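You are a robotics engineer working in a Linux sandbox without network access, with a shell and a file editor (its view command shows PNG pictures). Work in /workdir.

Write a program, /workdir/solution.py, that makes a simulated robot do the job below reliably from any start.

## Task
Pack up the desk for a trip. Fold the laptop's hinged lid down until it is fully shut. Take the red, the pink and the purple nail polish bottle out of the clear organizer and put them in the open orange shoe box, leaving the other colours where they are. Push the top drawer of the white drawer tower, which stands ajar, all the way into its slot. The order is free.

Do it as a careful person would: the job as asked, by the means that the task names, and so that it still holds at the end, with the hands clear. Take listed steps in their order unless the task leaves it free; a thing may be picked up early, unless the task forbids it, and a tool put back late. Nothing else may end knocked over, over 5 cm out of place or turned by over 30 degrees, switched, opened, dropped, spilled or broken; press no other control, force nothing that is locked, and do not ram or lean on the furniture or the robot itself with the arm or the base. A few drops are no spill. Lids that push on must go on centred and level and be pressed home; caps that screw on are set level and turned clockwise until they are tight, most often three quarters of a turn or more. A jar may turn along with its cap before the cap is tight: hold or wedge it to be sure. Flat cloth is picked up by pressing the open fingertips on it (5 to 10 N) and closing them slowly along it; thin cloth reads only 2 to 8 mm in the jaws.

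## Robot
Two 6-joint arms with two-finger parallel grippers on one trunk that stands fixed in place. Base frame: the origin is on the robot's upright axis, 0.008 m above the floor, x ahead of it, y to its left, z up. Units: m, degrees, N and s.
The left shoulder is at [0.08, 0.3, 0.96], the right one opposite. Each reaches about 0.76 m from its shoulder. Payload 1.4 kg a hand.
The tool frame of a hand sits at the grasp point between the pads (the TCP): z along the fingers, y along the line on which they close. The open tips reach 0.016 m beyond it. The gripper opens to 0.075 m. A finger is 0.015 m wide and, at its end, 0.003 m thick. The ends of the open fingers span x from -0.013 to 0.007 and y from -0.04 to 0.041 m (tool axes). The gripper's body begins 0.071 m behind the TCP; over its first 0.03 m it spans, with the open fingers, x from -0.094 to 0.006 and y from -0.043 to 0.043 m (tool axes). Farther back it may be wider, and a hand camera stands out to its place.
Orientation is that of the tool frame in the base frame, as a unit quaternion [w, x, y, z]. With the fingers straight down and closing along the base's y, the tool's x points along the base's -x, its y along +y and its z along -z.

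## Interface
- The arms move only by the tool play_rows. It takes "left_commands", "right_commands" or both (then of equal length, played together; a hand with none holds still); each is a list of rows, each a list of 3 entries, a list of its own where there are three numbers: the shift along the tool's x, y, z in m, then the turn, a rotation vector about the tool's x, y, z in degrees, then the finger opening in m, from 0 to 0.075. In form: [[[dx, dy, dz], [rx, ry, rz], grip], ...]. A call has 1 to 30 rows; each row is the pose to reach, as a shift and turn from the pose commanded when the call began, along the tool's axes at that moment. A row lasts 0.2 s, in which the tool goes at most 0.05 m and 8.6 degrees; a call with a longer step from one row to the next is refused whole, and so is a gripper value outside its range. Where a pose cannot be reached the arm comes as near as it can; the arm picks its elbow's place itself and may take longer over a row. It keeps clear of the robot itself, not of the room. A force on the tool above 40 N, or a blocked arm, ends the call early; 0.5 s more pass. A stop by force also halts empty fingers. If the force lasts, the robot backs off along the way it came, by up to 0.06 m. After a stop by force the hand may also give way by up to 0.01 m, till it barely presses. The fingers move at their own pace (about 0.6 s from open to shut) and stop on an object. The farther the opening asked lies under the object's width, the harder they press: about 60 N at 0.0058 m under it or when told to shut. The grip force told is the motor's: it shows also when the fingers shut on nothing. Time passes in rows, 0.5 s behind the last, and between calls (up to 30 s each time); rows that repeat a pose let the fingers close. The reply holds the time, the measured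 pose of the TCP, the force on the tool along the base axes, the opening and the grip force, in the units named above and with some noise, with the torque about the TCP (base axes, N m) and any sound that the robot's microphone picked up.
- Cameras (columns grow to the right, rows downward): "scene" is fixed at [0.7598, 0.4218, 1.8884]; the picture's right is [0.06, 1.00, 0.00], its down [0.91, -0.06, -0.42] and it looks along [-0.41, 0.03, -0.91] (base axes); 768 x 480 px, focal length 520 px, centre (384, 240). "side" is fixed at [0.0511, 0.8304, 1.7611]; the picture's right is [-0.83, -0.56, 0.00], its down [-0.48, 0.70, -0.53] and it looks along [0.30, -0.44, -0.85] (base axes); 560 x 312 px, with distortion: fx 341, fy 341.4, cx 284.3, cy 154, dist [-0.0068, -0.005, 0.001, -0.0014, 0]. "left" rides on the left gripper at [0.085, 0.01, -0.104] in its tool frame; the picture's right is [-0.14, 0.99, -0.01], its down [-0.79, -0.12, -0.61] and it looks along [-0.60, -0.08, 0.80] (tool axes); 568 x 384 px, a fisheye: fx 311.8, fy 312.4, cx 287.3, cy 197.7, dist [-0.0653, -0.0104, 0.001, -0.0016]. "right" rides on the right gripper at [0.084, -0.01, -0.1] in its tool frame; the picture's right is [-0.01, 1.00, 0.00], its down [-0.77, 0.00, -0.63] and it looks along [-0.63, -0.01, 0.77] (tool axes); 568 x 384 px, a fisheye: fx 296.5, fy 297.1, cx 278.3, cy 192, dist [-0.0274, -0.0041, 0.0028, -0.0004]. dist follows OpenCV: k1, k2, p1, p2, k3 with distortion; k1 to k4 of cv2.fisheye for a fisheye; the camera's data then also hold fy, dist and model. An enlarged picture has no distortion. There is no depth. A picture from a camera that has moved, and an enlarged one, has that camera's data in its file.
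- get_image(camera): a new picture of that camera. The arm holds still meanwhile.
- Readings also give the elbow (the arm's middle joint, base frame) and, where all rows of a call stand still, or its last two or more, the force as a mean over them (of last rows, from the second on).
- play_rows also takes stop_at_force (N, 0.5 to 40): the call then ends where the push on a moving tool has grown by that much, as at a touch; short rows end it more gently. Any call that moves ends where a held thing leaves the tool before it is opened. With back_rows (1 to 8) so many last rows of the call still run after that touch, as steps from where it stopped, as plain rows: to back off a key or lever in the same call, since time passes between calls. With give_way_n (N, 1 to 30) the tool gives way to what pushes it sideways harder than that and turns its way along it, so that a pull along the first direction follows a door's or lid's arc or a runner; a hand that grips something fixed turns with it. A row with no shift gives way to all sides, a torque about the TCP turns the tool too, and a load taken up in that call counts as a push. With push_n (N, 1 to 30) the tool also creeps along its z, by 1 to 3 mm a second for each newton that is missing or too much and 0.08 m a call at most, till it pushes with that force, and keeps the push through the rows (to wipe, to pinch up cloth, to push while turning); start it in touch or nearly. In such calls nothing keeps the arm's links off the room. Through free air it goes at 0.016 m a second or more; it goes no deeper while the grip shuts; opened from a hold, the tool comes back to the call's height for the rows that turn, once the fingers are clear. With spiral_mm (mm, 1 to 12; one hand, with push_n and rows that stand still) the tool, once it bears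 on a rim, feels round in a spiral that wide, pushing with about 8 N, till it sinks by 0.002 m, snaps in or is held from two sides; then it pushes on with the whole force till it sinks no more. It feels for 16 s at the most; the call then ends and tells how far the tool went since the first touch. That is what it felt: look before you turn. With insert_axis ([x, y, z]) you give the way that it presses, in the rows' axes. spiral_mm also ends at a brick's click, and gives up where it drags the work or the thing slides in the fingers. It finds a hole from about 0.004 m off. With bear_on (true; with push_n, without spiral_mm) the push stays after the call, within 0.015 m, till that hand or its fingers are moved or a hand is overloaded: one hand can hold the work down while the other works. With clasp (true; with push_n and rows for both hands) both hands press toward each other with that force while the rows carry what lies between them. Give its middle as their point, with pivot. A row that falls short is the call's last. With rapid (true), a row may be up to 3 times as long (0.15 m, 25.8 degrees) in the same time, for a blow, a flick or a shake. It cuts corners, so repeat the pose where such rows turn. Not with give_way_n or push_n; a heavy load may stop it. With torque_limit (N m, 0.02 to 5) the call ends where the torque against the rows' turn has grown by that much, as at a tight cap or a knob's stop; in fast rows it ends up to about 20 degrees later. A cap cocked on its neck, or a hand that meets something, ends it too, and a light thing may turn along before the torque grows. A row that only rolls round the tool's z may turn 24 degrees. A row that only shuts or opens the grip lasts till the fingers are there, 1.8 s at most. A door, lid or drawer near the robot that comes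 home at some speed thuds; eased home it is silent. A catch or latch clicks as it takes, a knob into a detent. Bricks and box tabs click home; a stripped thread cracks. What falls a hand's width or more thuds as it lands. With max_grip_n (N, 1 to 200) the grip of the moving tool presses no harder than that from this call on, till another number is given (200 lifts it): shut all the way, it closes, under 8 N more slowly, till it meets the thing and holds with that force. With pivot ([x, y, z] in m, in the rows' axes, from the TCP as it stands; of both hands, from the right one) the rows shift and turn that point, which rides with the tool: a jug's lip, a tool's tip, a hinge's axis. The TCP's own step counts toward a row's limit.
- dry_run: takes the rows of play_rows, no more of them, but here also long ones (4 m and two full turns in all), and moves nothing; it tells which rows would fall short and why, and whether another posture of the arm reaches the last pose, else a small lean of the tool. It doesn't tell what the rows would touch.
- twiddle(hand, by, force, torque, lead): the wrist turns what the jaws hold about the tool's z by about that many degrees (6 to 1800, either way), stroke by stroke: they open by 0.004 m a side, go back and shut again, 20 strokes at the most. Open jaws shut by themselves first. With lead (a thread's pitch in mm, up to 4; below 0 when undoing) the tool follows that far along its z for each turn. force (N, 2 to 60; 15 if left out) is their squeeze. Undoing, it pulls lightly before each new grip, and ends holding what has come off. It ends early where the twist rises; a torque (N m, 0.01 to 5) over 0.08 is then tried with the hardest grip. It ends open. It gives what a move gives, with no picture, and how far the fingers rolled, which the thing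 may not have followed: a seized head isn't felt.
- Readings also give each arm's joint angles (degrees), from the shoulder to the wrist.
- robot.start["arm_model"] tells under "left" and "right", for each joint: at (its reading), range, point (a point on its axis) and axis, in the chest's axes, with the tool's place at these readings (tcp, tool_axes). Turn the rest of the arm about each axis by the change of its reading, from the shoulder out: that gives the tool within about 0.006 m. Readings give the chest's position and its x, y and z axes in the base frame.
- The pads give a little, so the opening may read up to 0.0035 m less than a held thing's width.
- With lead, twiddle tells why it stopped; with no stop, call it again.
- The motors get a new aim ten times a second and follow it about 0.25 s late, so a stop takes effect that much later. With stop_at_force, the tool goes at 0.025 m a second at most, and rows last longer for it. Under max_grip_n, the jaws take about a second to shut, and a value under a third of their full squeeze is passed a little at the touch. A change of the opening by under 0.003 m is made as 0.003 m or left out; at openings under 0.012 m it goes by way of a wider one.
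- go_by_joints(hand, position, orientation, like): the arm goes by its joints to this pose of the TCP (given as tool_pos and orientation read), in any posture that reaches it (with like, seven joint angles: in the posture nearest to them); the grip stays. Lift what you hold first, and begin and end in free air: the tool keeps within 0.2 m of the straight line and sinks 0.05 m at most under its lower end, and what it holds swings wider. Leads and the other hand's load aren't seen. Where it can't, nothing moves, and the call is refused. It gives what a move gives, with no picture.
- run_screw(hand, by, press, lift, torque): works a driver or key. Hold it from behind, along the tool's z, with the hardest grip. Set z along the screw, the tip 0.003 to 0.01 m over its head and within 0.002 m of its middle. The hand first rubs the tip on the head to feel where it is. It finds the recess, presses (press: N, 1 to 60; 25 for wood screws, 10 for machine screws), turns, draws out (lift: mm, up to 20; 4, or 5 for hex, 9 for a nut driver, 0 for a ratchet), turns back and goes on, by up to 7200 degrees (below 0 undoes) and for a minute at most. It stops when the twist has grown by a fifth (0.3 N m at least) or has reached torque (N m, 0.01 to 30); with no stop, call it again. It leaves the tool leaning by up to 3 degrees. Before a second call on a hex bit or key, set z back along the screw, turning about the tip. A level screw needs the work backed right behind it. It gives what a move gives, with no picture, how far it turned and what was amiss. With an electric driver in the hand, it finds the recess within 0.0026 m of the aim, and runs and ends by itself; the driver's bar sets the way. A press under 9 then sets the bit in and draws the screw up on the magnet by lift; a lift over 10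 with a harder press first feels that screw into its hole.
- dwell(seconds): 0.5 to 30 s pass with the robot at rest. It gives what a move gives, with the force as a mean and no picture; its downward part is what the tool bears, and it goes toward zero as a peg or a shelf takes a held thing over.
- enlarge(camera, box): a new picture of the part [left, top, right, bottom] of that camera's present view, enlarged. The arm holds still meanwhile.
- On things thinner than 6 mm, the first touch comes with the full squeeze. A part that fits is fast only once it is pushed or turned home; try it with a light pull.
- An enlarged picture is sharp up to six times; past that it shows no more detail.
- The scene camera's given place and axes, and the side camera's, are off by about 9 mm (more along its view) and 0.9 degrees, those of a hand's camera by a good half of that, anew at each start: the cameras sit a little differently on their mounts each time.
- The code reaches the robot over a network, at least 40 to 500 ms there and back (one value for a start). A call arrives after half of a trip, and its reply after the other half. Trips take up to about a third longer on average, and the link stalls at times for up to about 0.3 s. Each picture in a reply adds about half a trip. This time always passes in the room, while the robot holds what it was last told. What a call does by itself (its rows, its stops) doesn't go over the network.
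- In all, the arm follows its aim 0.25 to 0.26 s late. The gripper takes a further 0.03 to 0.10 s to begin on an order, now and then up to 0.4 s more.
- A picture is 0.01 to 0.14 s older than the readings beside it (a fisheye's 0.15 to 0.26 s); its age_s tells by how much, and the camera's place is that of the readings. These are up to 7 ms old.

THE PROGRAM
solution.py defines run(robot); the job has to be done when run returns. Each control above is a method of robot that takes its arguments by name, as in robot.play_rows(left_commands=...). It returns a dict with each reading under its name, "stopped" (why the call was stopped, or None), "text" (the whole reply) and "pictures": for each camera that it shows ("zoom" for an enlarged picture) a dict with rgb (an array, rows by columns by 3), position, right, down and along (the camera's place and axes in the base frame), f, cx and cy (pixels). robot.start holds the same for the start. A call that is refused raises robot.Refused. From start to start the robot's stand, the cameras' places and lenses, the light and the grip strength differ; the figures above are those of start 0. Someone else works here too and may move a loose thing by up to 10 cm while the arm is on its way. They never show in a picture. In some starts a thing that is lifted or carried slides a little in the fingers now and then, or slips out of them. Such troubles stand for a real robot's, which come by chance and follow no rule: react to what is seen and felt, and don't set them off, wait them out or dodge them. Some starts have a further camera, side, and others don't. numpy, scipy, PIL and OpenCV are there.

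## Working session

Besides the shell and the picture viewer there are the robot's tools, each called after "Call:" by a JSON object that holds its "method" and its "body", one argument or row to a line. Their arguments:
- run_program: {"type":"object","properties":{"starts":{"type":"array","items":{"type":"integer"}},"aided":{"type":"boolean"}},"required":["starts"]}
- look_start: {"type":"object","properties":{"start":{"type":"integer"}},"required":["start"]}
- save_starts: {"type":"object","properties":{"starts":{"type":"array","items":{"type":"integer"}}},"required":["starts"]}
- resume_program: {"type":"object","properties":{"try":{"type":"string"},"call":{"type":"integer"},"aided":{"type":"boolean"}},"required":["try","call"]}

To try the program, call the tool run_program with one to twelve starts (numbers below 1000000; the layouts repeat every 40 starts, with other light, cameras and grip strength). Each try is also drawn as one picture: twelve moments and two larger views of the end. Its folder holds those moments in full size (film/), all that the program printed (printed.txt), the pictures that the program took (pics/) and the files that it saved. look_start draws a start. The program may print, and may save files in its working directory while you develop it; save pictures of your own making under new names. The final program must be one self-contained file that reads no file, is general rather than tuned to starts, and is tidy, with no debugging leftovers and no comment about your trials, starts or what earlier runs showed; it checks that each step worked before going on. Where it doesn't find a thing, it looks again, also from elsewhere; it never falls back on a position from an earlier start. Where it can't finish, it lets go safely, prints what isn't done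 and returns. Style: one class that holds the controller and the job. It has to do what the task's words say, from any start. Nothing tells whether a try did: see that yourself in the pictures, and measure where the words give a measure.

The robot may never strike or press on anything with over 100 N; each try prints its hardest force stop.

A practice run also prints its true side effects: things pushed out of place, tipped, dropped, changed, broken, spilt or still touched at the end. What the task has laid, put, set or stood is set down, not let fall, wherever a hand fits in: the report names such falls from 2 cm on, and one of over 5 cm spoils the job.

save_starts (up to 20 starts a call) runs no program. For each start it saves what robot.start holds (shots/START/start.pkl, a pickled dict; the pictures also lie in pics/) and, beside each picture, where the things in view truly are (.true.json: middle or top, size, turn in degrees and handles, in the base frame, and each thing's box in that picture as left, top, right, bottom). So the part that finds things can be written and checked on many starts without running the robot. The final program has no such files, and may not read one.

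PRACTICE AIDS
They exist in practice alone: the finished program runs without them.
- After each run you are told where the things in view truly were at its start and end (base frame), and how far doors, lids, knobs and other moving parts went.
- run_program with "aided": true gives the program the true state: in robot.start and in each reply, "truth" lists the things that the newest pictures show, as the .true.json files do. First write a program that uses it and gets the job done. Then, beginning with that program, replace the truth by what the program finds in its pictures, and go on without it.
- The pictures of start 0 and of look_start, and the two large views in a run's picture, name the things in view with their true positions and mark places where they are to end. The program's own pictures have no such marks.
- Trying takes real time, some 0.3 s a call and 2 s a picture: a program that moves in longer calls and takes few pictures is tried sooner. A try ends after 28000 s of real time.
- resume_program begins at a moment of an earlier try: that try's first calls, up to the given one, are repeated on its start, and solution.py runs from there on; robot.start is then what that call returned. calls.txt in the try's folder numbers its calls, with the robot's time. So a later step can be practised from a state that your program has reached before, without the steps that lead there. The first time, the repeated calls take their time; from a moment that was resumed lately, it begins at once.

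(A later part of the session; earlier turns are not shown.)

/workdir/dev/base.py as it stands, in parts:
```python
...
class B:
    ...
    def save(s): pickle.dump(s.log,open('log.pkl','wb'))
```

View /workdir/dev/ends_025.png

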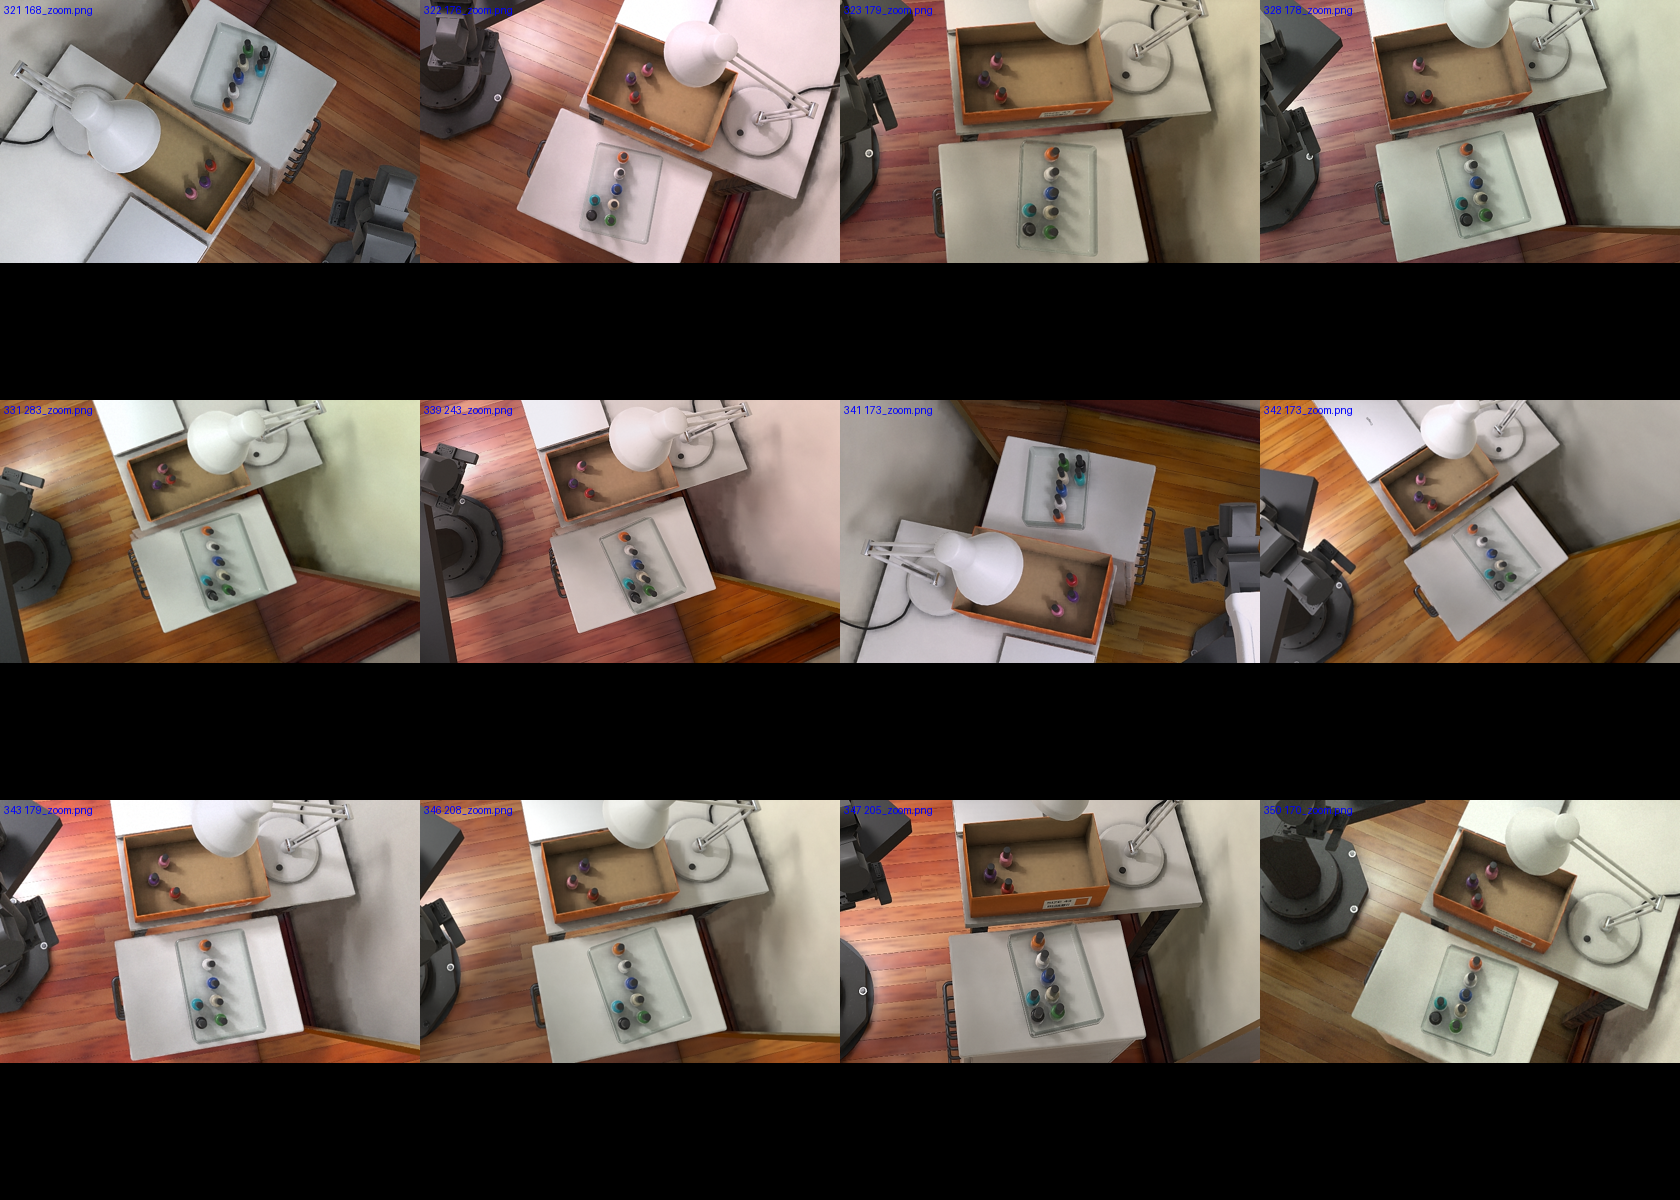

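```bash
cd /workdir && python - <<'E'
from PIL import Image, ImageDraw
fs=['025_start331/pics/217_zoom.png','025_start346/pics/134_zoom.png','025_start347/pics/082_zoom.png','025_start347/pics/205_zoom.png']
W,H=700,440
o=Image.new('RGB',(W*2,H*2))
for i,f in enumerate(fs):
    im=Image.open('runs/'+f).convert('RGB'); im.thumbnail((W,H)); ImageDraw.Draw(im).text((4,4),f,fill='yellow'); o.paste(im,((i%2)*W,(i//2)*H))
o.save('dev/alarms_025.png')
E
```

```text
(no output)
```

View /workdir/dev/alarms_025.png

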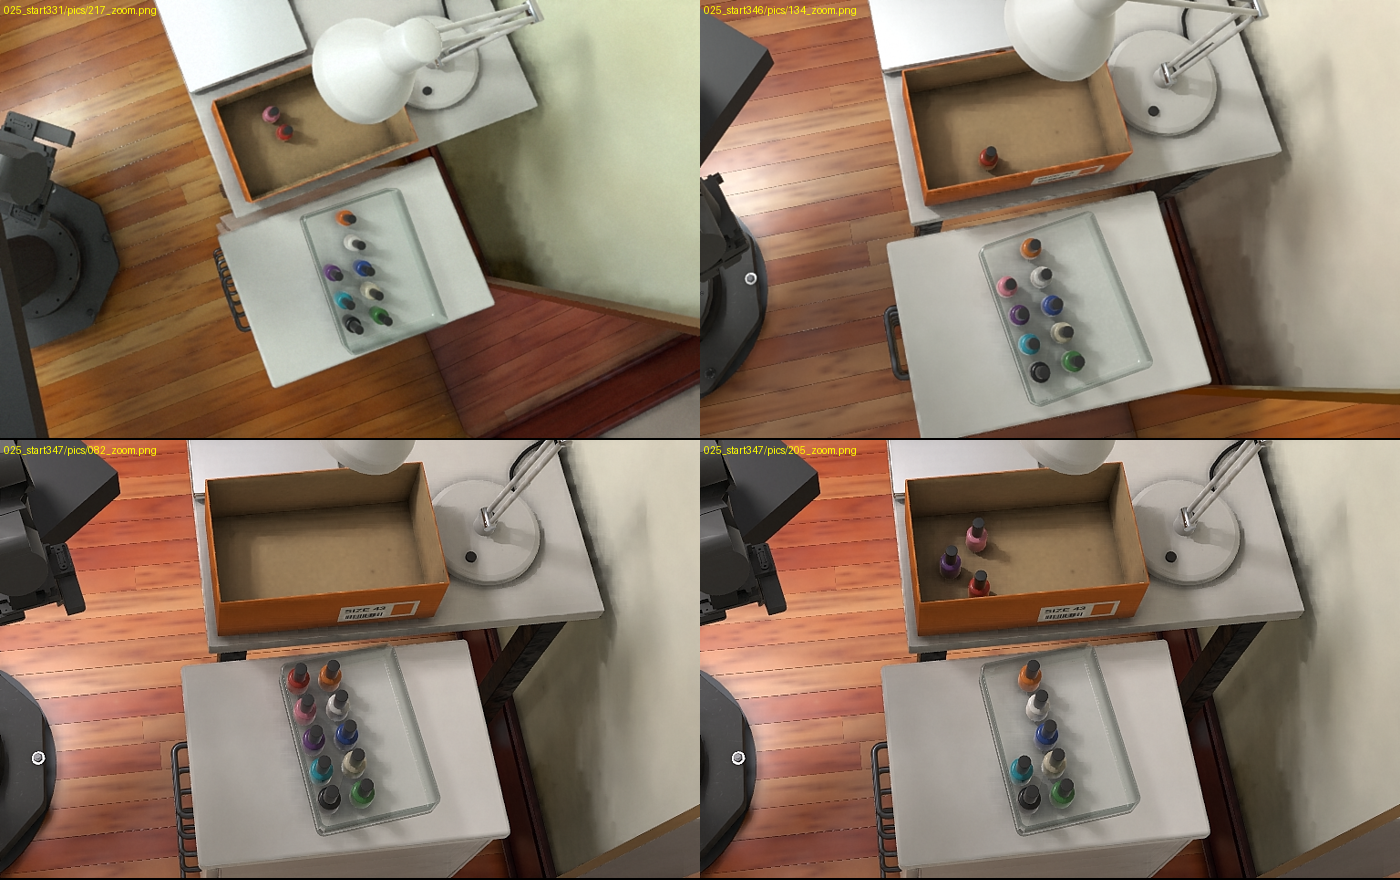

